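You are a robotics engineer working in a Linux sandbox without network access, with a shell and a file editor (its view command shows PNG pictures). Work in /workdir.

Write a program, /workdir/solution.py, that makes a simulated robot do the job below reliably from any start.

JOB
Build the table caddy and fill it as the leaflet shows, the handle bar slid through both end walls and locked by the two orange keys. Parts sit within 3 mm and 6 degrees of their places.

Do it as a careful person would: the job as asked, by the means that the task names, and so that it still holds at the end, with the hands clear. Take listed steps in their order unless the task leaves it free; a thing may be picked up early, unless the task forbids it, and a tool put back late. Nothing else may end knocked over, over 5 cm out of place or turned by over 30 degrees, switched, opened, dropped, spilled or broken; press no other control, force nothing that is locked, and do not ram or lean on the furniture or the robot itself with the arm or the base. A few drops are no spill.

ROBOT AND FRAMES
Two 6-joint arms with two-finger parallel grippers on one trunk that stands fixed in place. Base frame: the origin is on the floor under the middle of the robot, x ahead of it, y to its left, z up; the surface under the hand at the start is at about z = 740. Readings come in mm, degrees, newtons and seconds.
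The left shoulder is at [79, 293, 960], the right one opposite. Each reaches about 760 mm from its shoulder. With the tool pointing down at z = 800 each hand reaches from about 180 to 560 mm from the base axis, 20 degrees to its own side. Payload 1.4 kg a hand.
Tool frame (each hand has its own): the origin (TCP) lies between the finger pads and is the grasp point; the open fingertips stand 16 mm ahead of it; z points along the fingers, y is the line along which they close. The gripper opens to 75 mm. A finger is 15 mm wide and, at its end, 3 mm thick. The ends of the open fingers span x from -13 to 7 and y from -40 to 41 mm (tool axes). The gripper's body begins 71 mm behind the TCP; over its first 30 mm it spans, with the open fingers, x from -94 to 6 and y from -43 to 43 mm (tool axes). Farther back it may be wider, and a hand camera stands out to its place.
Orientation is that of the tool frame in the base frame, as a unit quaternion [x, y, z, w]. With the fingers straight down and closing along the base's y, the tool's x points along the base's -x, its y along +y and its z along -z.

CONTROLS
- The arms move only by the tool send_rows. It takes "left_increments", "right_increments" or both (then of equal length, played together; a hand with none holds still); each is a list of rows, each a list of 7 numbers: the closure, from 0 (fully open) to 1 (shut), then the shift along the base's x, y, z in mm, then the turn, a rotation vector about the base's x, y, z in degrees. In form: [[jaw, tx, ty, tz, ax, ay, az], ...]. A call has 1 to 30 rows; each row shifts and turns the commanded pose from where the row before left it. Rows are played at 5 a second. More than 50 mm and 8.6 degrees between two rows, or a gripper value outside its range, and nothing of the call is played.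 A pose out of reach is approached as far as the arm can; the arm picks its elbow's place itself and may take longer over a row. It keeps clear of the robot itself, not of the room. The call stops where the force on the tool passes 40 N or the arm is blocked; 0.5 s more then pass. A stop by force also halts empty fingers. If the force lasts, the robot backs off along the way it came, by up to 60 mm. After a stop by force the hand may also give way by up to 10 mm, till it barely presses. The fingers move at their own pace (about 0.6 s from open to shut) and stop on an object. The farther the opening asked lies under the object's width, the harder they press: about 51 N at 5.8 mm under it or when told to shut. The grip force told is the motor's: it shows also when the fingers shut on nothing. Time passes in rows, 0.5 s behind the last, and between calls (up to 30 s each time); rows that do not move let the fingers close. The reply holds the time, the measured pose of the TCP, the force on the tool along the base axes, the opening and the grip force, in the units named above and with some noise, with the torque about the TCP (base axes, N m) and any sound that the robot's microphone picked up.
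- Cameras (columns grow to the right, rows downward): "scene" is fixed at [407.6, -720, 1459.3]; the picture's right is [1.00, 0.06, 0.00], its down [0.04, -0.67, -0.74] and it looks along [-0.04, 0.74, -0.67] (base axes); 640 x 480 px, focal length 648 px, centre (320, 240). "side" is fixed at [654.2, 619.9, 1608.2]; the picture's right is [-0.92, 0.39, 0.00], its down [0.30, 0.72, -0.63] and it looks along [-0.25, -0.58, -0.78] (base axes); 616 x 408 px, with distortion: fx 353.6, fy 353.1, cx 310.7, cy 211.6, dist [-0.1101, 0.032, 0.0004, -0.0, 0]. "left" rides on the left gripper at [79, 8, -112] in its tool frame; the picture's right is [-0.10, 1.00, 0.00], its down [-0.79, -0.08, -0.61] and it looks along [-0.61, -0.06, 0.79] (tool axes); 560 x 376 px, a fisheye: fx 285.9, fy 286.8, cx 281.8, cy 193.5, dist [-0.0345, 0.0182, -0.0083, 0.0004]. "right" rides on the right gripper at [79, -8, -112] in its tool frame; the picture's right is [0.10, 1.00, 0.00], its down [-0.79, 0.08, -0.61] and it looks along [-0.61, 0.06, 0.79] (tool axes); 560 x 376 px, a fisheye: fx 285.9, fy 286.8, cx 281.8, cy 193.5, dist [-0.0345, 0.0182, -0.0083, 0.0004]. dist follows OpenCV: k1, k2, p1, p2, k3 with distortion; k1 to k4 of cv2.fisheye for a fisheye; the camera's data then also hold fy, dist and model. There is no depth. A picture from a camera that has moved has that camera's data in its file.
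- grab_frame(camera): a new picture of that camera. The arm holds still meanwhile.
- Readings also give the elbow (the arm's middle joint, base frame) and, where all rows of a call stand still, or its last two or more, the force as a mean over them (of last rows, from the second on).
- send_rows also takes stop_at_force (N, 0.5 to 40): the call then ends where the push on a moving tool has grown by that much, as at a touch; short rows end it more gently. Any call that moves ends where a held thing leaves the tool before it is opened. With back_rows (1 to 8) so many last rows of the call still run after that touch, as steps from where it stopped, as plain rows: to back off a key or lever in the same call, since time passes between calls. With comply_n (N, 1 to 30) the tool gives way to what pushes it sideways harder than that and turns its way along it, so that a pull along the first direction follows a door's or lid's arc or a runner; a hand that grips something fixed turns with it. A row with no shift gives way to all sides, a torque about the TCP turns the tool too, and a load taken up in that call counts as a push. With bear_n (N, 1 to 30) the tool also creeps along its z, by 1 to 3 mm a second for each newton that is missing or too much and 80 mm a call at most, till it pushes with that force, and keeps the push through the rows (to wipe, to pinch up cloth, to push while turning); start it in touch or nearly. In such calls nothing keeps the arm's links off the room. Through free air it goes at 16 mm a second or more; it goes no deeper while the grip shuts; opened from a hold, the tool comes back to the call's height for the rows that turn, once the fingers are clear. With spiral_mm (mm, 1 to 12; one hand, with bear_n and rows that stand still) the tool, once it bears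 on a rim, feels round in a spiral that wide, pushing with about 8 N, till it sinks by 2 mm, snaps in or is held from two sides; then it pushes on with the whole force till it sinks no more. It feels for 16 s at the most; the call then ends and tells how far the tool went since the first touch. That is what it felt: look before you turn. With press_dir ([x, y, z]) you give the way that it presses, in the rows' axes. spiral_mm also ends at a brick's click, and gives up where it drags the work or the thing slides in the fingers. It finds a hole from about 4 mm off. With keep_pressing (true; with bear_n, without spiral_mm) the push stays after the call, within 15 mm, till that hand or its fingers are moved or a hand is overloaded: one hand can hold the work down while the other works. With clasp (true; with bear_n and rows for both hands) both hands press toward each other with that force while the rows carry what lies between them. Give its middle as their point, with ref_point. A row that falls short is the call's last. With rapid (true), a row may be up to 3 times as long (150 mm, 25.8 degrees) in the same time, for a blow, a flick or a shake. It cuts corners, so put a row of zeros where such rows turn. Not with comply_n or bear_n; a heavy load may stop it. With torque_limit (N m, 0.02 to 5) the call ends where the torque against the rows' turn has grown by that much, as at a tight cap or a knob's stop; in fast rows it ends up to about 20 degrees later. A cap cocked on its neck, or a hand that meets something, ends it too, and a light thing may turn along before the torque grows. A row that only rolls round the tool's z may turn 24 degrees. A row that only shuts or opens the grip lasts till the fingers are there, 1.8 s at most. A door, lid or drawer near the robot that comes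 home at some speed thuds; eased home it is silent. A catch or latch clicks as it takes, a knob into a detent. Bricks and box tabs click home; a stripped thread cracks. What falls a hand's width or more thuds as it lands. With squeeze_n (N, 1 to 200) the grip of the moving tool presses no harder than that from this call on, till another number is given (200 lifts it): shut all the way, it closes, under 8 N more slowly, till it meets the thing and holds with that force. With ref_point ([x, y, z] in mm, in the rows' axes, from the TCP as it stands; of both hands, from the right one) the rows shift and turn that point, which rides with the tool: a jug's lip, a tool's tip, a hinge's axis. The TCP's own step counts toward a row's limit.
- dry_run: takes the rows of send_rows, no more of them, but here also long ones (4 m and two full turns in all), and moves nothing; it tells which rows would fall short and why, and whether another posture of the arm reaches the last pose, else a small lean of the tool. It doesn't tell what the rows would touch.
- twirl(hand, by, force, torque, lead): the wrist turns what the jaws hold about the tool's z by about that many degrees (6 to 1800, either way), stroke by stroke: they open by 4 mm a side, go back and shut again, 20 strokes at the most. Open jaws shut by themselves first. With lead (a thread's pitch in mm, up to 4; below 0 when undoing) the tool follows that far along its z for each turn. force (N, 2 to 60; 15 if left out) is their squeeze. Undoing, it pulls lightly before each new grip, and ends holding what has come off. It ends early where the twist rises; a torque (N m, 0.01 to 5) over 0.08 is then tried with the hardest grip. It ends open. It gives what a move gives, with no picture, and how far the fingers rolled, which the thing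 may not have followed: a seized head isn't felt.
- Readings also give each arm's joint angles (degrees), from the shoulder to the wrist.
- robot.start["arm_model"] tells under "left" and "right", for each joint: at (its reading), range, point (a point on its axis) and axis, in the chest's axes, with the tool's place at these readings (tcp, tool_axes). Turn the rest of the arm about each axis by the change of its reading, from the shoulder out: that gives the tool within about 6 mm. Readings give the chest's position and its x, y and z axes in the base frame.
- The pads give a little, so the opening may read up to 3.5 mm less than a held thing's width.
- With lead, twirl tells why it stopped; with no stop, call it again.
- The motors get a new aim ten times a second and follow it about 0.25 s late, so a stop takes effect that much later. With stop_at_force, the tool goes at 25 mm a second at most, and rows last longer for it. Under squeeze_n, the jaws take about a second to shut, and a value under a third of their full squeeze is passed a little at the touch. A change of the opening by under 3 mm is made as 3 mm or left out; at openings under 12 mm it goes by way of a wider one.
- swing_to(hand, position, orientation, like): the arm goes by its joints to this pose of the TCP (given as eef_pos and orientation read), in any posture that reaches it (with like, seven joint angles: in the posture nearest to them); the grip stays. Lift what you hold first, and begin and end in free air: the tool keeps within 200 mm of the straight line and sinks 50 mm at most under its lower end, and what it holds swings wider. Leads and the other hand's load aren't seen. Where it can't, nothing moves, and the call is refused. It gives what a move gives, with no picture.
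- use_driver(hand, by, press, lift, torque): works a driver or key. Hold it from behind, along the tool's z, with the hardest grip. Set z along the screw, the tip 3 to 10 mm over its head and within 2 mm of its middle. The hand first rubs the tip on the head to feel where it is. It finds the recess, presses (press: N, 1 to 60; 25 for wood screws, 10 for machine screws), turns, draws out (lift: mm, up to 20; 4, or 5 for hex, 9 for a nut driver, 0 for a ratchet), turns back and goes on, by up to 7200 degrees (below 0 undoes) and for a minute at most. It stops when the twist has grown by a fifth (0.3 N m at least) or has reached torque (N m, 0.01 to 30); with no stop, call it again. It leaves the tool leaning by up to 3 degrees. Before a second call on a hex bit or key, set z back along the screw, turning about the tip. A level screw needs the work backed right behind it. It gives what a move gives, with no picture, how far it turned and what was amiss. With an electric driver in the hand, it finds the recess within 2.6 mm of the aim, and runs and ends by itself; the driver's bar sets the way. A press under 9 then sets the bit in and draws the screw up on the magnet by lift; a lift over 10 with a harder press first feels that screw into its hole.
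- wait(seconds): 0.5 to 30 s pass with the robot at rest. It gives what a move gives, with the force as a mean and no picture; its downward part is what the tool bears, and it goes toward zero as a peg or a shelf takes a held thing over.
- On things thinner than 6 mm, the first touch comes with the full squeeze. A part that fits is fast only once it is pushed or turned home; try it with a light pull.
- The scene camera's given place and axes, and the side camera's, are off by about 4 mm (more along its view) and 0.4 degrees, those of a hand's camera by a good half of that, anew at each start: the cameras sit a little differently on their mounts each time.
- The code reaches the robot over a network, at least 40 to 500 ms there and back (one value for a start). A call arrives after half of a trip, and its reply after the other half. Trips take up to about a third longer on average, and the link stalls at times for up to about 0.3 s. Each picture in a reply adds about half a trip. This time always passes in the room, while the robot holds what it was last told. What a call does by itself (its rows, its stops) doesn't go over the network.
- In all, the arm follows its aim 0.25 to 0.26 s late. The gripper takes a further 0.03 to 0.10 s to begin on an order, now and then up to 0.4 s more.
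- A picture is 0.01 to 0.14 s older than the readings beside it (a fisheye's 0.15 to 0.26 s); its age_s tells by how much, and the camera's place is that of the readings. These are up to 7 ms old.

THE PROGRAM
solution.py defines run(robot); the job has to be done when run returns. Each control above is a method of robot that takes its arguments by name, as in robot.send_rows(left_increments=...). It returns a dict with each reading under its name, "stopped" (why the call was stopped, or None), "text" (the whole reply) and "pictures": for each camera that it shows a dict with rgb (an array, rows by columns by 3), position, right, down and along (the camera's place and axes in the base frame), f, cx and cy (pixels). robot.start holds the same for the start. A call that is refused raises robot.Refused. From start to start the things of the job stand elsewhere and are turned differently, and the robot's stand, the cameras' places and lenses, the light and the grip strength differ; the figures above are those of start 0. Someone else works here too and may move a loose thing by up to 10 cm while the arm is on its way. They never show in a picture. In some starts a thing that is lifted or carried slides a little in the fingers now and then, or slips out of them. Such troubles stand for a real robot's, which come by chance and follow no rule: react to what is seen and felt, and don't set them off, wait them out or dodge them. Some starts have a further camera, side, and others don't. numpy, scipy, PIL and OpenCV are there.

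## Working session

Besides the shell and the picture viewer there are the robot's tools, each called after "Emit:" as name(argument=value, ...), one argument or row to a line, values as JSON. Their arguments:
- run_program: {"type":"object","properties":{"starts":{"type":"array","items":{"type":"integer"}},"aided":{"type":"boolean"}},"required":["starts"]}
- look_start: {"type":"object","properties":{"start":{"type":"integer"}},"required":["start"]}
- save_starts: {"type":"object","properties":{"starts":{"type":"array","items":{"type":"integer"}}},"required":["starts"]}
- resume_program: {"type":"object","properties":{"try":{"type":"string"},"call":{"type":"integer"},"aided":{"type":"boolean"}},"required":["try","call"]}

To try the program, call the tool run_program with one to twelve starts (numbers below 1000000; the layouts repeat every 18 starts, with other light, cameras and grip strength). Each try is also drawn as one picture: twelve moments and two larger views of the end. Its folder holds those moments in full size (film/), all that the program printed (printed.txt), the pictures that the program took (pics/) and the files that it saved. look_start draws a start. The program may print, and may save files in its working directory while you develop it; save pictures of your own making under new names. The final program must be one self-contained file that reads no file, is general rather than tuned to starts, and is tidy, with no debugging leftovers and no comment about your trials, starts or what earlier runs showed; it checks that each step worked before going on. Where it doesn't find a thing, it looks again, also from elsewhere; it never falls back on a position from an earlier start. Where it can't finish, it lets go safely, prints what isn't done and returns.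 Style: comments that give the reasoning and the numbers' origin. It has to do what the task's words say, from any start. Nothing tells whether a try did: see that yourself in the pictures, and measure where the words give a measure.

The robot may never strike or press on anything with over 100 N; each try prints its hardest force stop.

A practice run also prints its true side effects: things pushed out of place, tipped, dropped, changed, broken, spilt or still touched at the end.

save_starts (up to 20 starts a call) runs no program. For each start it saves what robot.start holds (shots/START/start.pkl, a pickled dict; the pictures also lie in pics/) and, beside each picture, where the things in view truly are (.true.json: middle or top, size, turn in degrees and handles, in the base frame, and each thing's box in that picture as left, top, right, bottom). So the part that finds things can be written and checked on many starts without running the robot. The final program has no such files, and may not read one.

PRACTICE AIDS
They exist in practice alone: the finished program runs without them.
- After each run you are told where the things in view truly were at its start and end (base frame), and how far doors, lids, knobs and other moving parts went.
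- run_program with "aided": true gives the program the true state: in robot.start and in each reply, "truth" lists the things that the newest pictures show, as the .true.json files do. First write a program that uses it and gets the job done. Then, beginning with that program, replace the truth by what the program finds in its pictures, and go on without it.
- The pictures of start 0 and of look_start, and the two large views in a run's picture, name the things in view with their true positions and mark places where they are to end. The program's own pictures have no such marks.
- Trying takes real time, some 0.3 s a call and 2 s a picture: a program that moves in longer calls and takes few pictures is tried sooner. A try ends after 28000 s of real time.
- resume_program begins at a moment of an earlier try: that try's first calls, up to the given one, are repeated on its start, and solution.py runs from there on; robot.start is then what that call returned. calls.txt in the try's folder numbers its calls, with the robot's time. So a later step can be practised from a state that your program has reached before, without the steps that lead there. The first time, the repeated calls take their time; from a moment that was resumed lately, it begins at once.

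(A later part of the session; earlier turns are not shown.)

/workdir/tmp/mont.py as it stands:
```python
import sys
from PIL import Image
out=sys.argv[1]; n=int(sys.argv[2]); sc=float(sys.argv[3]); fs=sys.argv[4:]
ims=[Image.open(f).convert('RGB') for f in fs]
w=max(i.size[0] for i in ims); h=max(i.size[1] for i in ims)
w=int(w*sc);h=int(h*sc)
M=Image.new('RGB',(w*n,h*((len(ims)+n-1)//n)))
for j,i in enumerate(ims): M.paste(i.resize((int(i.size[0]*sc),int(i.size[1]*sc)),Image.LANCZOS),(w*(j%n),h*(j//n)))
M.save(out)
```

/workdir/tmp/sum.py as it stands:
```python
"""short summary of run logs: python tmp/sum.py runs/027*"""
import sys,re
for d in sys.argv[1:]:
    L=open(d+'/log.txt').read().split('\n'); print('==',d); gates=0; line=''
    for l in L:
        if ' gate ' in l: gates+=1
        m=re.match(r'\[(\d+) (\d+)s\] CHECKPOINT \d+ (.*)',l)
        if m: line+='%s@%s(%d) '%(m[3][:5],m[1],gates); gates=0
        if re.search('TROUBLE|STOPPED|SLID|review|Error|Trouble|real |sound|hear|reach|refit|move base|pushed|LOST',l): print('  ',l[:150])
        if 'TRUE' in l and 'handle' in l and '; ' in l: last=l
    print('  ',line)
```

```bash
cd /workdir
python tmp/sum.py runs/032_start1[2457] | cut -c1-220; tail -5 runs/032_start12/log.txt | cut -c1-200; cat runs/032_start12/printed.txt | tail; tail -3 runs/032_start12/calls.txt | cut -c1-200; free -m
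```

```text
== runs/032_start12
   [20 28s] move base left [-26.  -68.7  12. ] [-1.  0.  0.] [348. 164.] 29.999999999999996 26
   [185 350s]    SLID [ 1.25  0.05  1.6  -0.02 -0.17 -0.  ]
   [190 357s]    refit salt shaker 0.26 0.27
   [190 357s]    refit salt shaker 0.26 0.27
   [223 411s]    SLID [ 1.69 -0.   -1.09 -0.31  0.32 -0.02]
   [255 464s]    refit sauce bottle 0.18 0.22
   [255 464s]    refit sauce bottle 0.18 0.18
   [265 477s]    refit sauce bottle 0.11 0.14
   [265 477s]    refit sauce bottle 0.11 0.14
   [306 549s]    refit mustard bottle 0.29 0.43
   [306 549s]    refit mustard bottle 0.29 0.45
   [403 708s]    SLID [-0.52 -0.06  1.57  0.2   0.31 -0.16]
   surve@20(0) base@37(0) side @63(1) tabbe@91(1) side @121(1) cross@163(2) salt @200(1) peppe@242(1) sauce@291(1) musta@343(1) end w@387(2) end w@431(2) handl@514(2) 
== runs/032_start14
   [20 27s] move base left [-26.  -68.7  12. ] [ 1. -0.  0.] [300. -34.] -180.0 31
   [41 80s] move base left [-26.  -68.7  12. ] [ 1. -0.  0.] [300. -52.] -179.99999999999997 5
   [246 418s]    SLID [ 1.76 -0.22  0.8  -0.03 -0.51 -0.03]
   [370 610s]    refit sauce bottle 0.38 0.38
   [370 610s]    refit sauce bottle 0.38 0.33
   [662 1066s] pushed 5.5 [-0.4  -0.05  0.58 -0.35 -0.49 -0.3 ] [ -1.17  -0.39 124.59] -1.9 3.7
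   [667 1072s] pushed 4.7 [ 0.04  0.23  1.11 -0.   -0.49 -0.04] [  2.27  -0.49 124.58] 1.4 0.5
   [708 1138s] pushed -2.9 [-0.21 -0.17  0.96 -0.03  0.19 -0.1 ] [  0.36  -0.21 124.65] 1.6 0.7
   [721 1163s] review 0.2 [0.15 0.23 0.09 0.41 0.06 0.11]
   [725 1175s] real 1430 s
   surve@20(0) base@56(0) side @101(2) tabbe@144(2) side @189(2) cross@226(2) salt @323(1) peppe@354(1) sauce@423(1) musta@458(1) end w@497(2) end w@544(2) handl@628(2) key@674(1) key@721(1) 
== runs/032_start15
   [20 26s] move base left [-26.  -68.7  12. ] [ 1. -0.  0.] [331.5  92. ] -150.0 33
   [249 425s]    refit pepper shaker 0.43 0.36
   [249 425s]    refit pepper shaker 0.43 0.34
   [251 426s]    SLID [ 0.35  0.1  -1.65  0.02 -2.08  0.  ]
   [298 502s]    refit sauce bottle 0.46 0.46
   [298 502s]    refit sauce bottle 0.46 0.46
   [554 894s] pushed -5.0 [ 0.07 -0.26  0.93  0.39 -0.25  0.29] [  1.68  -0.37 125.12] 0.3 1.2
   [581 940s]    SLID [ 1.48 -0.02  1.57  0.11 -1.51  0.08]
   [596 957s] pushed 1.9 [-0.21 -0.52  1.06 -0.15 -0.57  0.14] [ -0.06   0.12 125.03] 1.5 0.7
   [608 979s] review -0.0 [0.14 0.22 0.11 0.34 0.07 0.11]
   [612 990s] real 1303 s
   surve@20(0) base@58(0) side @92(1) tabbe@119(1) side @145(1) cross@180(2) salt @235(1) peppe@281(1) sauce@314(1) musta@346(1) end w@389(2) end w@430(2) handl@518(2) key@561(1) key@608(1) 
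== runs/032_start17
   [20 29s] move base left [-26.  -68.7  12. ] [-1.  0.  0.] [376.5  92. ] -59.99999999999999 12
   [111 218s]    SLID [-0.03  0.04  4.55 -0.14 -0.1   0.08]
   [184 345s]    refit salt shaker 0.48 0.51
   [184 345s]    refit salt shaker 0.48 0.49
   [194 358s]    SLID [-0.94  0.03  2.28 -0.03 -0.6  -0.03]
   [217 407s]    refit pepper shaker 0.34 0.24
   [217 407s]    refit pepper shaker 0.34 0.3
   [219 410s]    SLID [ 2.4   0.12  0.41 -0.1  -0.24  0.01]
   [247 455s] STOPPED stopped in row 7 (left hand): the held thing left the tool; the commanded pose is now the measured one
   [247 455s] TROUBLE the sauce bottle slipped out of the fingers
   [310 588s]    refit sauce bottle 0.37 0.35
   [310 588s]    refit sauce bottle 0.37 0.35
   [312 590s]    SLID [1.01 0.12 1.51 0.28 1.05 0.  ]
   [323 604s]    refit sauce bottle 0.29 0.33
   [323 604s]    refit sauce bottle 0.29 0.31
   [438 806s] TROUBLE the right hand ran into something
   [461 862s]    SLID [ 0.54  0.07  3.22  0.06 -4.9  -0.07]
   [490 900s]    refit end wall 0.46 0.47
   [490 900s]    refit end wall 0.46 0.42
   [567 1021s]    refit handle bar 0.44 0.45
   [567 1021s]    refit handle bar 0.44 0.45
   [596 1078s]    refit key 0.27 0.26
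   [596 1078s]    refit key 0.27 0.26
   [603 1086s]    refit key 0.32 0.32
   [603 1086s]    refit key 0.32 0.32
   [614 1101s] pushed -6.0 [ 0.15  0.24  0.98  0.23  0.01 -0.26] [ -2.21   0.48 124.66] 0.6 0.6
   [661 1177s] pushed 3.0 [ 0.36 -0.06  3.24 -0.25 -0.23  0.27] [ -0.15   0.61 124.49] 1.9 0.4
   [674 1203s] review -0.9 [0.17 0.18 0.09 0.29 0.06 0.1 ]
   [678 1216s] real 1487 s
   surve@20(0) base@35(0) side @63(1) tabbe@94(1) side @121(1) cross@163(2) salt @201(1) peppe@236(1) views@271(0) sauce@351(1) musta@385(1) end w@432(2) end w@490(2) handl@576(2) key@621(1) key@674(1) 
[514 876s] CHECKPOINT 514 handle bar
[514 876s] key left [-6.43  0.   27.66] [ 0.64  0.   -0.77]
[519 890s]   look l rightr:100 keyblo:100 key:100 key:55 
[523 895s]   look l rightr:92 keyblo:100 key:70 key:43 
[525 899s]    shut 5.0
525 898.8 s send_rows
526 901.5 s send_rows
527 906.6 s send_rows
               total        used        free      shared  buff/cache   available
Mem:            3984         296        3764          13          95        3688
Swap:              0           0           0
```

```bash
cd /workdir; awk '/CHECKPOINT [0-9]+ end wall/{f=1} f' runs/032_start13/log.txt | grep -v -E "guess|look" | cut -c1-170 | head -40; echo; awk '/CHECKPOINT [0-9]+ end wall/{f++} f>1' runs/032_start16/log.txt | cut -c1-200 | head -70
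```

```text
[560 872s] CHECKPOINT 560 end wall
[560 872s] end wall right [-10.62  -1.22 110.6 ] [-0.64  0.12 -0.76]
[574 896s]    shut 6.1
[576 901s] STOPPED stopped in row 7 (right hand): the force on the tool passed its limit at 40 N (the readings are from after the stop); the commanded pose is now the mea
[576 901s] TROUBLE the end wall slipped out of the fingers
[600 940s] CHECKPOINT 600 views
[600 940s] TRUTH end wall [379  72 821] y-164.0 t0; end wall [ 611 -205  815] y-90.0 t4;
[600 940s] FOUND end wall belief [ 606.8 -203.7  813.7] tilt 4 | truth [611.0, -205.0, 815.0] yaw -90.0 tilt 4
[600 940s] end wall right [  5.29  -0.7  121.46] [-0.53  0.07 -0.85]
[614 976s] right hand out of reach, approached as far as the arm can row 1 (row 1: joint 4 at its end (1 is at the shoulder); short by 10.0 mm and 3.0 degrees)
[614 976s] TROUBLE the right hand was stopped on its way
[618 984s] end wall right [-11.71  -0.7  111.46] [-0.53  0.07 -0.85]
[642 1024s] CHECKPOINT 642 views
[642 1024s] TRUTH 
[642 1024s] FOUND end wall belief [ 614.7 -203.5  814. ] tilt 4 | truth [619.0, -204.0, 815.0] yaw -90.0 tilt 4
[642 1024s] end wall right [ 10.74   2.25 110.46] [ 0.63 -0.22 -0.75]
[650 1049s] right hand out of reach, approached as far as the arm can row 1 (row 1: the arm can't take that pose from this posture; short by 4.0 mm and 2.0 degrees)
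[654 1055s] TROUBLE the right hand ran into something
[659 1065s] end wall right [ 10.74   2.25 110.46] [ 0.63 -0.22 -0.75]
[673 1085s]    shut 6.7
[675 1089s] STOPPED stopped in row 7 (right hand): the force on the tool passed its limit at 40 N (the readings are from after the stop); the commanded pose is now the me
[675 1089s] TROUBLE the end wall slipped out of the fingers
[699 1124s] CHECKPOINT 699 views
[699 1124s] TRUTH end wall [379  72 821] y-164.0 t0; end wall [ 611 -204  815] y-90.0 t4;
[699 1124s] FOUND end wall belief [ 606.2 -202.5  813.9] tilt 4 | truth [611.0, -204.0, 815.0] yaw -90.0 tilt 4
[699 1124s] end wall right [-11.71  -0.7  111.46] [-0.53  0.07 -0.85]
[723 1178s] CHECKPOINT 723 views
[723 1178s] TRUTH 
[723 1178s] FOUND end wall belief [ 607.8 -202.1  812.8] tilt 0 | truth [615.0, -203.0, 815.0] yaw -90.0 tilt 0
[723 1178s] end wall right [-10.62  -1.22 110.6 ] [-0.64  0.12 -0.76]
[729 1202s] TROUBLE the right hand ran into something
[733 1211s] end wall right [-10.62  -1.22 110.6 ] [-0.64  0.12 -0.76]
[757 1250s] CHECKPOINT 757 views
[757 1250s] TRUTH 
[757 1250s] FOUND end wall belief [ 608.  -204.2  814.6] tilt 1 | truth [615.0, -205.0, 815.0] yaw -90.0 tilt 0
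[757 1250s] end wall right [ 11.78   1.74 111.35] [ 0.52 -0.17 -0.84]
[771 1283s]    shut 6.2
[773 1287s] STOPPED stopped in row 7 (right hand): the force on the tool passed its limit at 40 N (the readings are from after the stop); the commanded pose is now the me
[773 1287s] TROUBLE the end wall slipped out of the fingers
[797 1323s] CHECKPOINT 797 views

[461 733s] CHECKPOINT 461 end wall
[461 733s] handle bar left [78.93  0.    9.64] [ 0.41  0.   -0.91]
[466 746s]   look l rightr:100 keyblo:100 handle:90 key:94 
[469 749s]   look l rightr:100 keyblo:100 handle:90 key:94 
[472 753s]    shut 14.8
[477 771s]   look r leftra:100 rightr:64 endwal:91 endwal:80 pepper:25 sauceb:36 handle:93 | ERR handle bar [ 0.5 -0.4 -0.4] tilt 0/0
[479 773s]   look l leftra:100 rightr:100 handle:91 | ERR handle bar [ 0.5  1.4 -0.3] tilt 0/0
[484 777s]   look r leftra:100 rightr:60 endwal:80 endwal:81 sauceb:36 pepper:25 handle:94 | ERR handle bar [0.2 1.8 0.7] tilt 0/0
[486 779s]   look l leftra:100 rightr:100 handle:89 | ERR handle bar [0.2 1.4 0.3] tilt 0/0
[488 782s] gate 148 [152.86   0.03  -0.45  -0.03   0.02   0.09] [141.53   0.49  -0.52  -0.13  -0.29   0.09] F [5.0, -1.5, 0.0]
[490 783s]   look r leftra:100 rightr:60 handle:94 endwal:83 endwal:86 pepper:37 sauceb:38 | ERR handle bar [0.9 0.6 0.3] tilt 0/0
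[492 784s]   look l leftra:100 handle:91 | ERR handle bar [1.  0.1 0.2] tilt 0/0
[492 784s]    seen [142.12   1.82  -0.25  -0.21   0.07   0.05]
[495 787s]   look r leftra:100 rightr:60 handle:93 endwal:84 endwal:87 pepper:25 sauceb:37 | ERR handle bar [ 1.2 -0.4 -0.5] tilt 1/1
[497 788s]   look l leftra:100 rightr:62 handle:91 | ERR handle bar [ 1.1 -0.7  0.3] tilt 1/1
[497 788s] slid 135 [133.9    0.62  -0.42  -0.01   0.64  -0.21] [303.2   89.66]
[500 793s]   look r leftra:100 rightr:60 handle:96 endwal:76 endwal:87 pepper:22 sauceb:34 | ERR handle bar [ 0.4 -0.7 -0.4] tilt 1/0
[502 794s]   look l leftra:100 rightr:92 handle:92 | ERR handle bar [ 0.5 -0.8 -0.5] tilt 1/0
[502 794s] slid 105 [104.56   1.43   0.43   0.12   0.3    0.08] [303.04  89.39]
[505 798s]   look r leftra:100 rightr:40 handle:93 endwal:84 endwal:87 pepper:22 sauceb:40 | ERR handle bar [ 0.9 -0.3 -0.1] tilt 1/0
[507 800s]   look l leftra:100 rightr:94 handle:96 | ERR handle bar [ 1.1 -0.8 -0.2] tilt 1/0
[507 800s] slid 75 [75.94  1.2   0.09 -0.02  0.19  0.01] [302.99  89.7 ]
[510 804s]   look r leftra:100 rightr:53 handle:89 endwal:79 endwal:85 pepper:10 sauceb:37 | ERR handle bar [ 0.8 -0.6 -0.2] tilt 1/0
[512 806s]   look l leftra:99 rightr:92 endwal:98 handle:91 | ERR handle bar [-0.2  0.3 -0.1] tilt 1/0
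[512 806s] slid 48 [50.21 -0.36 -0.19  0.27 -0.41  0.13] [302.66  90.66]
[514 809s]   look r leftra:100 rightr:53 endwal:83 endwal:86 pepper:18 sauceb:37 mustar:50 handle:90 | ERR handle bar [-0.3  0.4 -0. ] tilt 1/0
[516 810s]   look l leftra:99 rightr:91 endwal:98 handle:91 | ERR handle bar [ 0.1  0.3 -0. ] tilt 1/0
[520 814s]   look r leftra:100 rightr:60 endwal:85 endwal:79 pepper:27 sauceb:21 mustar:60 handle:89 | ERR handle bar [ 0.5 -1.3  0. ] tilt 1/0
[522 815s]   look l leftra:99 rightr:92 endwal:86 handle:91 | ERR handle bar [ 0.7 -0.9  0.4] tilt 1/0
[524 818s] gate 36 [39.67  0.63  0.23  0.04  0.27  0.04] [28.84  0.67 -0.49  0.05 -0.   -0.15] F [2.3, -1.1, 0.4]
[526 819s]   look r leftra:100 rightr:66 handle:92 endwal:94 endwal:84 pepper:20 sauceb:42 mustar:37 | ERR handle bar [ 0.1 -0.5 -0.3] tilt 1/0
[528 821s]   look l leftra:99 rightr:95 endwal:95 handle:91 | ERR handle bar [-0.1  0.3 -0.2] tilt 1/0
[528 821s]    seen [30.13  0.17 -0.17 -0.05  0.14 -0.1 ]
[531 824s]   look r leftra:100 rightr:73 handle:88 endwal:100 endwal:83 pepper:20 sauceb:52 mustar:12 | ERR handle bar [-0.  -0.5  0.2] tilt 1/0
[533 825s]   look l leftra:98 rightr:95 keyblo:100 endwal:93 sauceb:22 handle:88 | ERR handle bar [-0.3 -0.5  0.4] tilt 1/0
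[533 825s] slid 22 [23.34  0.15  0.28  0.1  -0.21  0.07] [301.9   90.83]
[536 829s]   look r leftra:100 rightr:73 handle:87 endwal:94 endwal:86 pepper:22 sauceb:53 | ERR handle bar [ 0.3 -1.3  0.3] tilt 1/0
[538 831s]   look l leftra:98 rightr:95 keyblo:100 endwal:87 saltsh:23 sauceb:46 handle:87 key:88 | ERR handle bar [ 0.1 -0.1  0.6] tilt 1/0
[538 831s] slid 1.5 [ 2.95  0.19  0.07  0.04 -0.03  0.07] [301.75  90.99]
[543 837s]   look l leftra:98 rightr:96 keyblo:100 endwal:92 saltsh:14 sauceb:92 key:89 handle:94 
[545 838s]   look r leftra:100 rightr:73 endwal:94 endwal:86 pepper:10 sauceb:47 handle:90 
[545 838s] bar [ 4.25  0.12 -0.43 -0.33  0.13  0.  ] 4.972922045121464 -3.7252545530937695
[545 838s] TRUE caddy base [300  94 746] y-179.0 t0; handle bar [304  94 877] y2.0 t0; 
[545 838s] CHECKPOINT 545 handle bar
[545 838s] key right [-4.07  0.   29.14] [ 0.41  0.   -0.91]
[550 849s]   look r rightr:97 keyblo:89 key:100 key:91 
[554 853s]   look r rightr:97 keyblo:85 key:100 key:93 
[556 856s]    shut 4.9
[563 879s]   look l rightr:96 keyblo:96 sidewa:79 endwal:71 endwal:94 sauceb:27 mustar:100 handle:96 key:90 key:100 | ERR key [ 0.6 -0.8 -0.3] tilt 0/1
[565 881s]   look r leftra:100 base:100 sidewa:72 tabbed:53 crossd:0 endwal:69 endwal:73 saltsh:50 pepper:26 sauceb:25 mustar:93 handle:99 key:100 | ERR key [-0.  -0.2 -0.2] tilt 0/1
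[565 881s] spare 4.990632690513195 -3.8697527194132206
[570 886s]   look l rightr:98 keyblo:96 sidewa:80 endwal:72 endwal:95 sauceb:24 mustar:87 handle:97 key:86 key:100 | ERR key [ 0.   0.1 -0.1] tilt 0/1
[572 888s]   look r leftra:100 base:100 sidewa:84 tabbed:53 sidewa:100 crossd:4 endwal:74 endwal:72 saltsh:33 pepper:31 sauceb:27 mustar:86 handle:98 | ERR key [ 0.2  0.  -0.2] tilt 0/1
[576 893s] gate 17 [-1.08  0.65 19.76  0.15  0.11 -0.08] [-0.46 -0.17 15.99 -0.49 -0.15 -0.  ] F [1.2, 0.7, 6.7]
[578 894s]   look l rightr:97 keyblo:94 sidewa:76 endwal:94 sauceb:25 mustar:77 handle:89 key:90 endwal:68 key:100 | ERR key [-0.6  0.4 -0.1] tilt 1/1
[580 896s]   look r leftra:100 base:100 sidewa:91 tabbed:50 sidewa:100 crossd:8 endwal:68 endwal:59 saltsh:41 pepper:26 sauceb:18 mustar:84 handle:87 key:0 | ERR key [ 0.9  0.8 -0.3] tilt 1/1
[580 896s]    seen [-0.55  0.37 16.99 -0.71 -0.19 -0.23]
[584 900s]   look l rightr:97 keyblo:95 sidewa:80 endwal:70 endwal:94 sauceb:15 mustar:88 handle:89 key:86 key:100 | ERR key [ 0.3  0.2 -1. ] tilt 0/0
[586 902s]   look r leftra:100 base:100 sidewa:66 tabbed:53 sidewa:100 crossd:4 endwal:71 endwal:70 saltsh:50 pepper:27 sauceb:24 mustar:86 handle:91 | ERR key [-0.3  0.6 -0.7] tilt 0/0
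[587 904s] gate 17 [-0.42  0.32 21.37  0.21 -0.05 -0.06] [-0.91  0.3  15.86 -0.   -0.01 -0.29] F [1.0, 0.6, 10.1]
[589 906s]   look l rightr:97 keyblo:94 sidewa:54 endwal:93 sauceb:22 mustar:88 handle:87 key:86 endwal:61 key:96 | ERR key [0.3 0.1 0. ] tilt 0/0
[591 907s]   look r leftra:100 base:100 sidewa:70 tabbed:50 sidewa:100 crossd:8 endwal:81 endwal:61 saltsh:41 pepper:34 sauceb:14 mustar:84 handle:88 | ERR key [ 0.6  0.9 -0.3] tilt 1/0
[591 907s]    seen [-1.06  0.21 16.95 -0.37 -0.06 -0.61]
[596 912s]   look l rightr:96 keyblo:96 sidewa:66 endwal:67 endwal:94 sauceb:14 mustar:88 handle:86 key:90 key:97 | ERR key [-0.4  0.5 -0.4] tilt 1/1
[598 914s]   look r leftra:99 base:100 sidewa:70 tabbed:50 sidewa:100 crossd:0 endwal:73 endwal:72 saltsh:41 pepper:27 sauceb:20 mustar:80 handle:91 | ERR key [0.6 0.3 0.4] tilt 1/1
[600 918s] gate 17 [-0.07  0.52 20.51  0.06 -0.03 -0.17] [-1.84  0.49 16.52 -0.41 -0.11 -0.09] F [2.7, 1.5, 6.1]
[602 919s]   look l rightr:97 keyblo:96 sidewa:70 endwal:95 sauceb:25 mustar:77 handle:86 key:88 endwal:70 key:100 | ERR key [ 0.7  1.1 -0.5] tilt 0/0
[604 920s]   look r leftra:100 base:100 sidewa:76 tabbed:53 sidewa:87 crossd:8 endwal:74 endwal:65 saltsh:33 pepper:26 sauceb:17 mustar:83 handle:89 | ERR key [ 0.4  1.2 -0.5] tilt 1/0
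[604 920s]    seen [-2.2   0.02 17.18 -0.52  0.2  -0.19]
[607 924s]   look l rightr:98 keyblo:96 sidewa:70 endwal:71 endwal:93 sauceb:18 mustar:88 handle:86 key:88 key:95 | ERR key [-0.1  0.8 -0.6] tilt 1/0
```

```bash
cd /workdir; dmesg 2>/dev/null | tail -3; awk '/CHECKPOINT [0-9]+ handle/{f++} f>0' runs/032_start16/log.txt | grep -E "gate|seen|TROUBLE|key (right|left)|spare|push|home|FOUND|refit|STOP" | cut -c1-150 | head -90; ls runs/032_start16/ov | sed -n '150,175p' | tr '\n' ' '
```

```text
[545 838s] key right [-4.07  0.   29.14] [ 0.41  0.   -0.91]
[565 881s] spare 4.990632690513195 -3.8697527194132206
[576 893s] gate 17 [-1.08  0.65 19.76  0.15  0.11 -0.08] [-0.46 -0.17 15.99 -0.49 -0.15 -0.  ] F [1.2, 0.7, 6.7]
[580 896s]    seen [-0.55  0.37 16.99 -0.71 -0.19 -0.23]
[587 904s] gate 17 [-0.42  0.32 21.37  0.21 -0.05 -0.06] [-0.91  0.3  15.86 -0.   -0.01 -0.29] F [1.0, 0.6, 10.1]
[591 907s]    seen [-1.06  0.21 16.95 -0.37 -0.06 -0.61]
[600 918s] gate 17 [-0.07  0.52 20.51  0.06 -0.03 -0.17] [-1.84  0.49 16.52 -0.41 -0.11 -0.09] F [2.7, 1.5, 6.1]
[604 920s]    seen [-2.2   0.02 17.18 -0.52  0.2  -0.19]
[610 928s] gate 17 [-0.64 -0.21 21.13 -0.07 -0.26  0.26] [-0.93  0.24 16.04 -0.14 -0.09 -0.29] F [0.9, 1.1, 10.0]
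[614 931s]    seen [-1.37 -0.31 16.79 -0.48 -0.42 -0.78]
[620 938s] gate 17 [ 0.27 -1.16 21.04  0.27  0.03  0.25] [-1.18 -0.22 16.84 -0.09 -0.12 -0.4 ] F [2.2, 1.2, 6.9]
[624 941s]    seen [-1.06 -0.51 16.98 -0.18 -0.25 -0.23]
[631 950s] gate 17 [-0.62 -0.14 21.02  0.02  0.04  0.01] [-0.07 -0.71 15.91 -0.44  0.04 -0.03] F [1.7, -0.1, 10.5]
[635 952s]    seen [ 0.05 -0.97 16.68 -0.79 -0.17  0.07]
[646 964s] gate 17 [-1.81  1.98 18.56  0.2   0.24 -0.05] [-0.56  1.44 16.08 -0.18 -0.16  0.06] F [2.3, 0.2, 10.2]
[650 967s]    seen [-1.04  0.89 16.96 -0.41 -0.28 -0.17]
[658 976s] gate 17 [-0.45  0.82 21.   -0.1   0.08  0.12] [-0.96  0.45 16.79 -0.04 -0.07 -0.16] F [0.1, 0.6, 4.2]
[662 979s]    seen [-0.4   1.1  17.   -0.12 -0.18 -0.06]
[668 987s] gate 17 [ 0.08  0.42 20.74 -0.04 -0.08 -0.08] [-0.69  1.27 15.98 -0.12 -0.13 -0.04] F [1.3, -0.7, 10.0]
[672 989s]    seen [-0.91  1.09 16.84 -0.3  -0.31 -0.22]
[682 1000s] gate 17 [-0.47 -0.82 19.79  0.   -0.01 -0.08] [-0.01  0.06 16.67 -0.15 -0.18  0.02] F [2.4, 0.5, 6.6]
[686 1003s]    seen [ 0.01 -0.38 16.65 -0.32 -0.29  0.02]
[694 1013s] gate 17 [ 0.56 -0.27 21.54 -0.04 -0.03  0.05] [-0.78  0.26 16.54 -0.03 -0.11 -0.07] F [1.1, 1.1, 8.2]
[698 1016s]    seen [-0.47  0.5  16.86 -0.1  -0.23 -0.09]
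[704 1023s] gate 17 [-0.26 -0.09 20.42  0.1  -0.08 -0.06] [ 0.63  0.35 15.81 -0.15 -0.18  0.16] F [1.2, 0.8, 10.2]
[708 1026s]    seen [ 0.17 -0.35 16.63 -0.33 -0.4  -0.01]
[708 1026s] TROUBLE the key doesn't go in
[717 1046s] spare 3.6175379438294257 -1.3082608743039827
[726 1057s] gate 17 [-0.51 -0.16 20.47  0.06  0.32  0.25] [ 0.75  1.06 16.65  0.03  0.07  0.01] F [3.2, 2.0, 5.6]
[730 1060s]    seen [ 0.19  0.35 16.8  -0.04 -0.07  0.12]
[738 1069s] gate 17 [ 0.15  0.42 21.65  0.23  0.2   0.02] [-1.34  0.46 16.38 -0.16  0.02 -0.07] F [-0.9, -2.5, 2.9]
[742 1071s]    seen [-0.94  0.98 16.8  -0.2  -0.03  0.05]
[749 1079s] gate 17 [-0.33  0.53 21.24 -0.06  0.14  0.06] [-1.01  0.79 16.14  0.09  0.17 -0.22] F [1.8, 0.7, 8.9]
[753 1082s]    seen [-0.62  1.08 16.87 -0.01  0.06 -0.21]
[760 1090s] gate 17 [ 0.17 -1.02 21.15  0.05  0.04  0.1 ] [-0.27 -0.16 16.77 -0.12 -0.18 -0.02] F [2.5, 1.2, 8.5]
[764 1092s]    seen [ 0.38  0.06 16.85 -0.16 -0.32  0.03]
[774 1103s] gate 17 [ 0.21 -0.23 22.31 -0.23 -0.11  0.09] [-1.46  0.22 16.61 -0.06 -0.09 -0.26] F [2.2, 1.2, 6.8]
[778 1106s]    seen [-1.28  0.17 16.68 -0.16 -0.14 -0.21]
[784 1113s] gate 17 [-1.02  0.42 21.26  0.29 -0.   -0.2 ] [-0.42  1.01 15.86  0.03 -0.07  0.04] F [2.0, 1.1, 9.7]
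[788 1116s]    seen [-0.63  0.25 16.76 -0.13 -0.16 -0.11]
[795 1124s] gate 17 [-0.84 -0.32 21.21 -0.06  0.11 -0.01] [-0.67  0.64 15.93  0.15  0.19  0.07] F [2.4, -0.6, 10.4]
[799 1126s]    seen [-1.01  0.01 16.7  -0.02  0.06  0.03]
[805 1133s] gate 17 [-0.55 -0.53 20.58  0.12  0.04  0.03] [ 0.14  0.57 16.53  0.04  0.01  0.03] F [1.8, 0.3, 7.6]
[809 1136s]    seen [ 0.46  0.44 16.85  0.01 -0.13 -0.07]
[816 1144s] gate 17 [ 0.38 -0.4  21.84  0.04  0.12 -0.13] [ 0.1  -0.29 16.63  0.13  0.05 -0.08] F [1.3, 1.3, 8.0]
[820 1146s]    seen [ 0.7   0.06 16.75  0.1  -0.13 -0.  ]
[829 1156s] gate 17 [-0.67  0.49 20.39 -0.    0.13  0.08] [-0.07 -0.07 16.14 -0.18 -0.15 -0.01] F [2.5, 0.5, 7.4]
[833 1158s]    seen [ 0.03 -0.12 16.8  -0.24 -0.28 -0.09]
[839 1166s] gate 17 [-0.8   0.05 20.97  0.28  0.11 -0.09] [-1.4   0.26 16.6  -0.02  0.07  0.09] F [1.5, 1.4, 7.2]
[843 1168s]    seen [-1.2   0.28 16.81 -0.05 -0.05  0.03]
[852 1178s] gate 17 [-0.44 -0.48 21.11  0.02  0.02 -0.06] [ 0.61  1.07 15.96  0.15 -0.09  0.44] F [1.1, 2.1, 5.9]
[856 1181s]    seen [ 0.42  0.95 16.88 -0.07 -0.29  0.25]
[856 1181s] TROUBLE the key doesn't go in
[865 1201s] spare 3.6002098014287895 -1.0079511766869231
[872 1210s] gate 17 [ 0.48  0.36 20.3   0.17  0.36  0.23] [-0.63  0.25 16.71  0.03 -0.09 -0.54] F [-2.9, -3.8, -0.8]
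[876 1213s]    seen [ 0.24  0.81 17.22 -0.03 -0.25 -0.35]
[882 1221s] gate 17 [ 0.59  0.11 20.97  0.07 -0.13 -0.35] [ 0.32  0.52 15.83 -0.17 -0.24 -0.08] F [2.1, 1.0, 10.0]
[886 1224s]    seen [ 0.3  -0.08 17.01 -0.38 -0.13 -0.13]
[894 1234s] gate 17 [ 0.33  1.09 20.54  0.4  -0.09 -0.15] [-0.04 -0.23 16.66 -0.28 -0.03 -0.05] F [2.1, 1.1, 6.7]
[898 1237s]    seen [-0.29 -0.43 17.06 -0.35 -0.02 -0.1 ]
[905 1245s] gate 17 [ 1.36  0.01 21.13 -0.05 -0.17  0.2 ] [-0.42 -0.01 15.62  0.07 -0.06 -0.01] F [1.2, 1.3, 9.4]
[909 1248s]    seen [ 0.46  0.11 16.51 -0.05 -0.28  0.05]
[915 1256s] gate 17 [ 0.09 -0.72 20.63 -0.01  0.08 -0.16] [ 0.91 -0.17 16.14 -0.13 -0.   -0.02] F [2.0, 1.7, 7.6]
[919 1259s]    seen [ 0.39 -1.11 16.35 -0.27 -0.08 -0.12]
[926 1267s] gate 17 [ 0.46 -0.65 21.25 -0.27  0.    0.06] [-0.17 -0.31 15.82  0.04  0.1   0.07] F [1.2, 0.9, 9.0]
[930 1270s]    seen [-0.29 -0.6  16.49 -0.01  0.08 -0.01]
[940 1282s] gate 17 [-0.19 -0.92 21.49  0.04  0.08 -0.06] [-0.01 -0.36 16.58 -0.1  -0.1  -0.03] F [2.2, 0.8, 8.3]
[944 1285s]    seen [-0.43 -0.98 17.   -0.3  -0.08  0.05]
[952 1295s] gate 17 [-0.47  0.02 21.73 -0.19  0.04  0.07] [-1.2  -0.66 16.95 -0.29 -0.3  -0.04] F [2.1, 1.1, 6.8]
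[956 1298s]    seen [-0.54 -0.34 17.12 -0.36 -0.46  0.16]
[966 1309s] gate 17 [ 0.78 -0.17 21.7   0.15 -0.04 -0.3 ] [-0.37 -0.5  16.26 -0.22 -0.27  0.05] F [2.1, 1.6, 8.1]
[970 1312s]    seen [-0.32 -0.88 16.64 -0.32 -0.55  0.04]
[978 1322s] gate 17 [ 0.43 -0.29 20.76  0.02 -0.04 -0.22] [-0.38  1.83 16.32  0.2  -0.04 -0.06] F [1.6, 1.9, 7.5]
[982 1325s]    seen [-0.75  1.5  16.66  0.13 -0.02 -0.15]
[993 1337s] gate 17 [ 1.5  -0.61 21.34 -0.13 -0.15 -0.06] [ 0.46  0.22 16.67 -0.13 -0.22 -0.15] F [2.8, 2.0, 7.6]
[997 1340s]    seen [ 1.35  0.71 16.87 -0.22 -0.15 -0.07]
[1004 1349s] gate 17 [-0.18 -0.27 20.77 -0.07  0.06  0.08] [-0.8  -0.02 16.46 -0.15 -0.01  0.06] F [2.0, 2.5, 6.5]
[1008 1352s]    seen [-0.68  0.05 16.59 -0.17 -0.18  0.11]
[1008 1352s] TROUBLE the key doesn't go in
[1017 1373s] spare 3.325839479756297 -1.1331934440238456
[1027 1384s] gate 17 [-0.36  0.5  20.65  0.14 -0.01  0.03] [-0.46 -0.01 15.78 -0.01  0.23 -0.08] F [1.5, 1.0, 9.9]
[1031 1387s]    seen [-0.19 -0.4  16.86 -0.21 -0.06 -0.22]
[1038 1395s] gate 17 [-0.43 -0.67 20.4   0.06  0.15  0.14] [-0.64  1.42 16.65  0.11  0.03 -0.19] F [2.2, 1.3, 7.0]
[1042 1398s]    seen [-1.01  0.55 16.8  -0.08 -0.04 -0.34]
[1048 1406s] gate 17 [ 0.38  0.23 20.73  0.26 -0.07  0.02] [ 0.13  0.19 16.85 -0.34  0.02  0.03] F [2.3, 1.3, 7.2]
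[1052 1408s]    seen [ 0.28  0.72 16.73 -0.33 -0.21  0.08]
[1062 1419s] gate 17 [-0.88  0.06 20.12  0.05  0.08 -0.04] [-1.77 -0.07 16.62 -0.07 -0.07 -0.02] F [1.2, 1.0, 7.6]
[1066 1422s]    seen [-1.11 -0.08 16.92 -0.25 -0.22  0.03]
[1073 1430s] gate 17 [-0.51 -0.04 21.32  0.09  0.08 -0.25] [-0.47  0.52 16.25 -0.02  0.12  0.11] F [2.3, 1.3, 7.2]
[1077 1433s]    seen [-1.28  0.01 16.81 -0.12 -0.02  0.02]
1370.png 1372.png 1375.png 1377.png 1380.png 1382.png 1385.png 1387.png 1390.png 1392.png 1395.png 1397.png 1401.png 1403.png 1406.png 1408.png 1411.png 1413.png 1416.png 1418.png 142.png 1423.png 1425.png 1429.png 1431.png 1434.png 
```

```bash
cd /workdir; awk '$1>=566 && $1<=577' runs/032_start13/moves.txt | cut -d' ' -f1-5,18-23,30-; python tmp/mont.py tmp/o.png 2 0.7 runs/032_start16/ov/{578,580,589,591}.png
```

```text
566 r 0 1 0 6.0 2.034 6.701 -0.099 -1.465 0.188 -0.825 64.487 15.782 89.628 -42.193 -84.899 4.97
567 r 0 1 0 -6.798 0.611 -0.999 0.127 1.292 -0.064 -0.581 68.791 5.844 92.57 -42.011 -85.012 2.229
568 r 0 1 0 0.512 0.424 -6.036 -0.026 0.454 -0.036 2.76 63.667 23.224 78.363 -41.565 -80.688 1.315
571 r 0 1 0 2.526 -0.174 0.59 0.004 -0.201 0.001 2.935 64.271 23.325 78.453 -41.483 -80.683 0.849
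572 r 0 1 0 2.264 0.278 2.018 0.05 -0.543 -0.046 2.873 64.822 22.545 78.934 -41.485 -80.712 5.957
573 r 0 1 0 2.922 -0.057 6.733 0.102 -0.728 0.065 2.927 64.608 24.015 77.724 -41.403 -80.504 5.972
575 r 1 1 1 -2.171 0.584 17.903 2.183 0.067 -0.966 3.446 67.945 15.24 85.015 -39.384 -83.616 23.204
```

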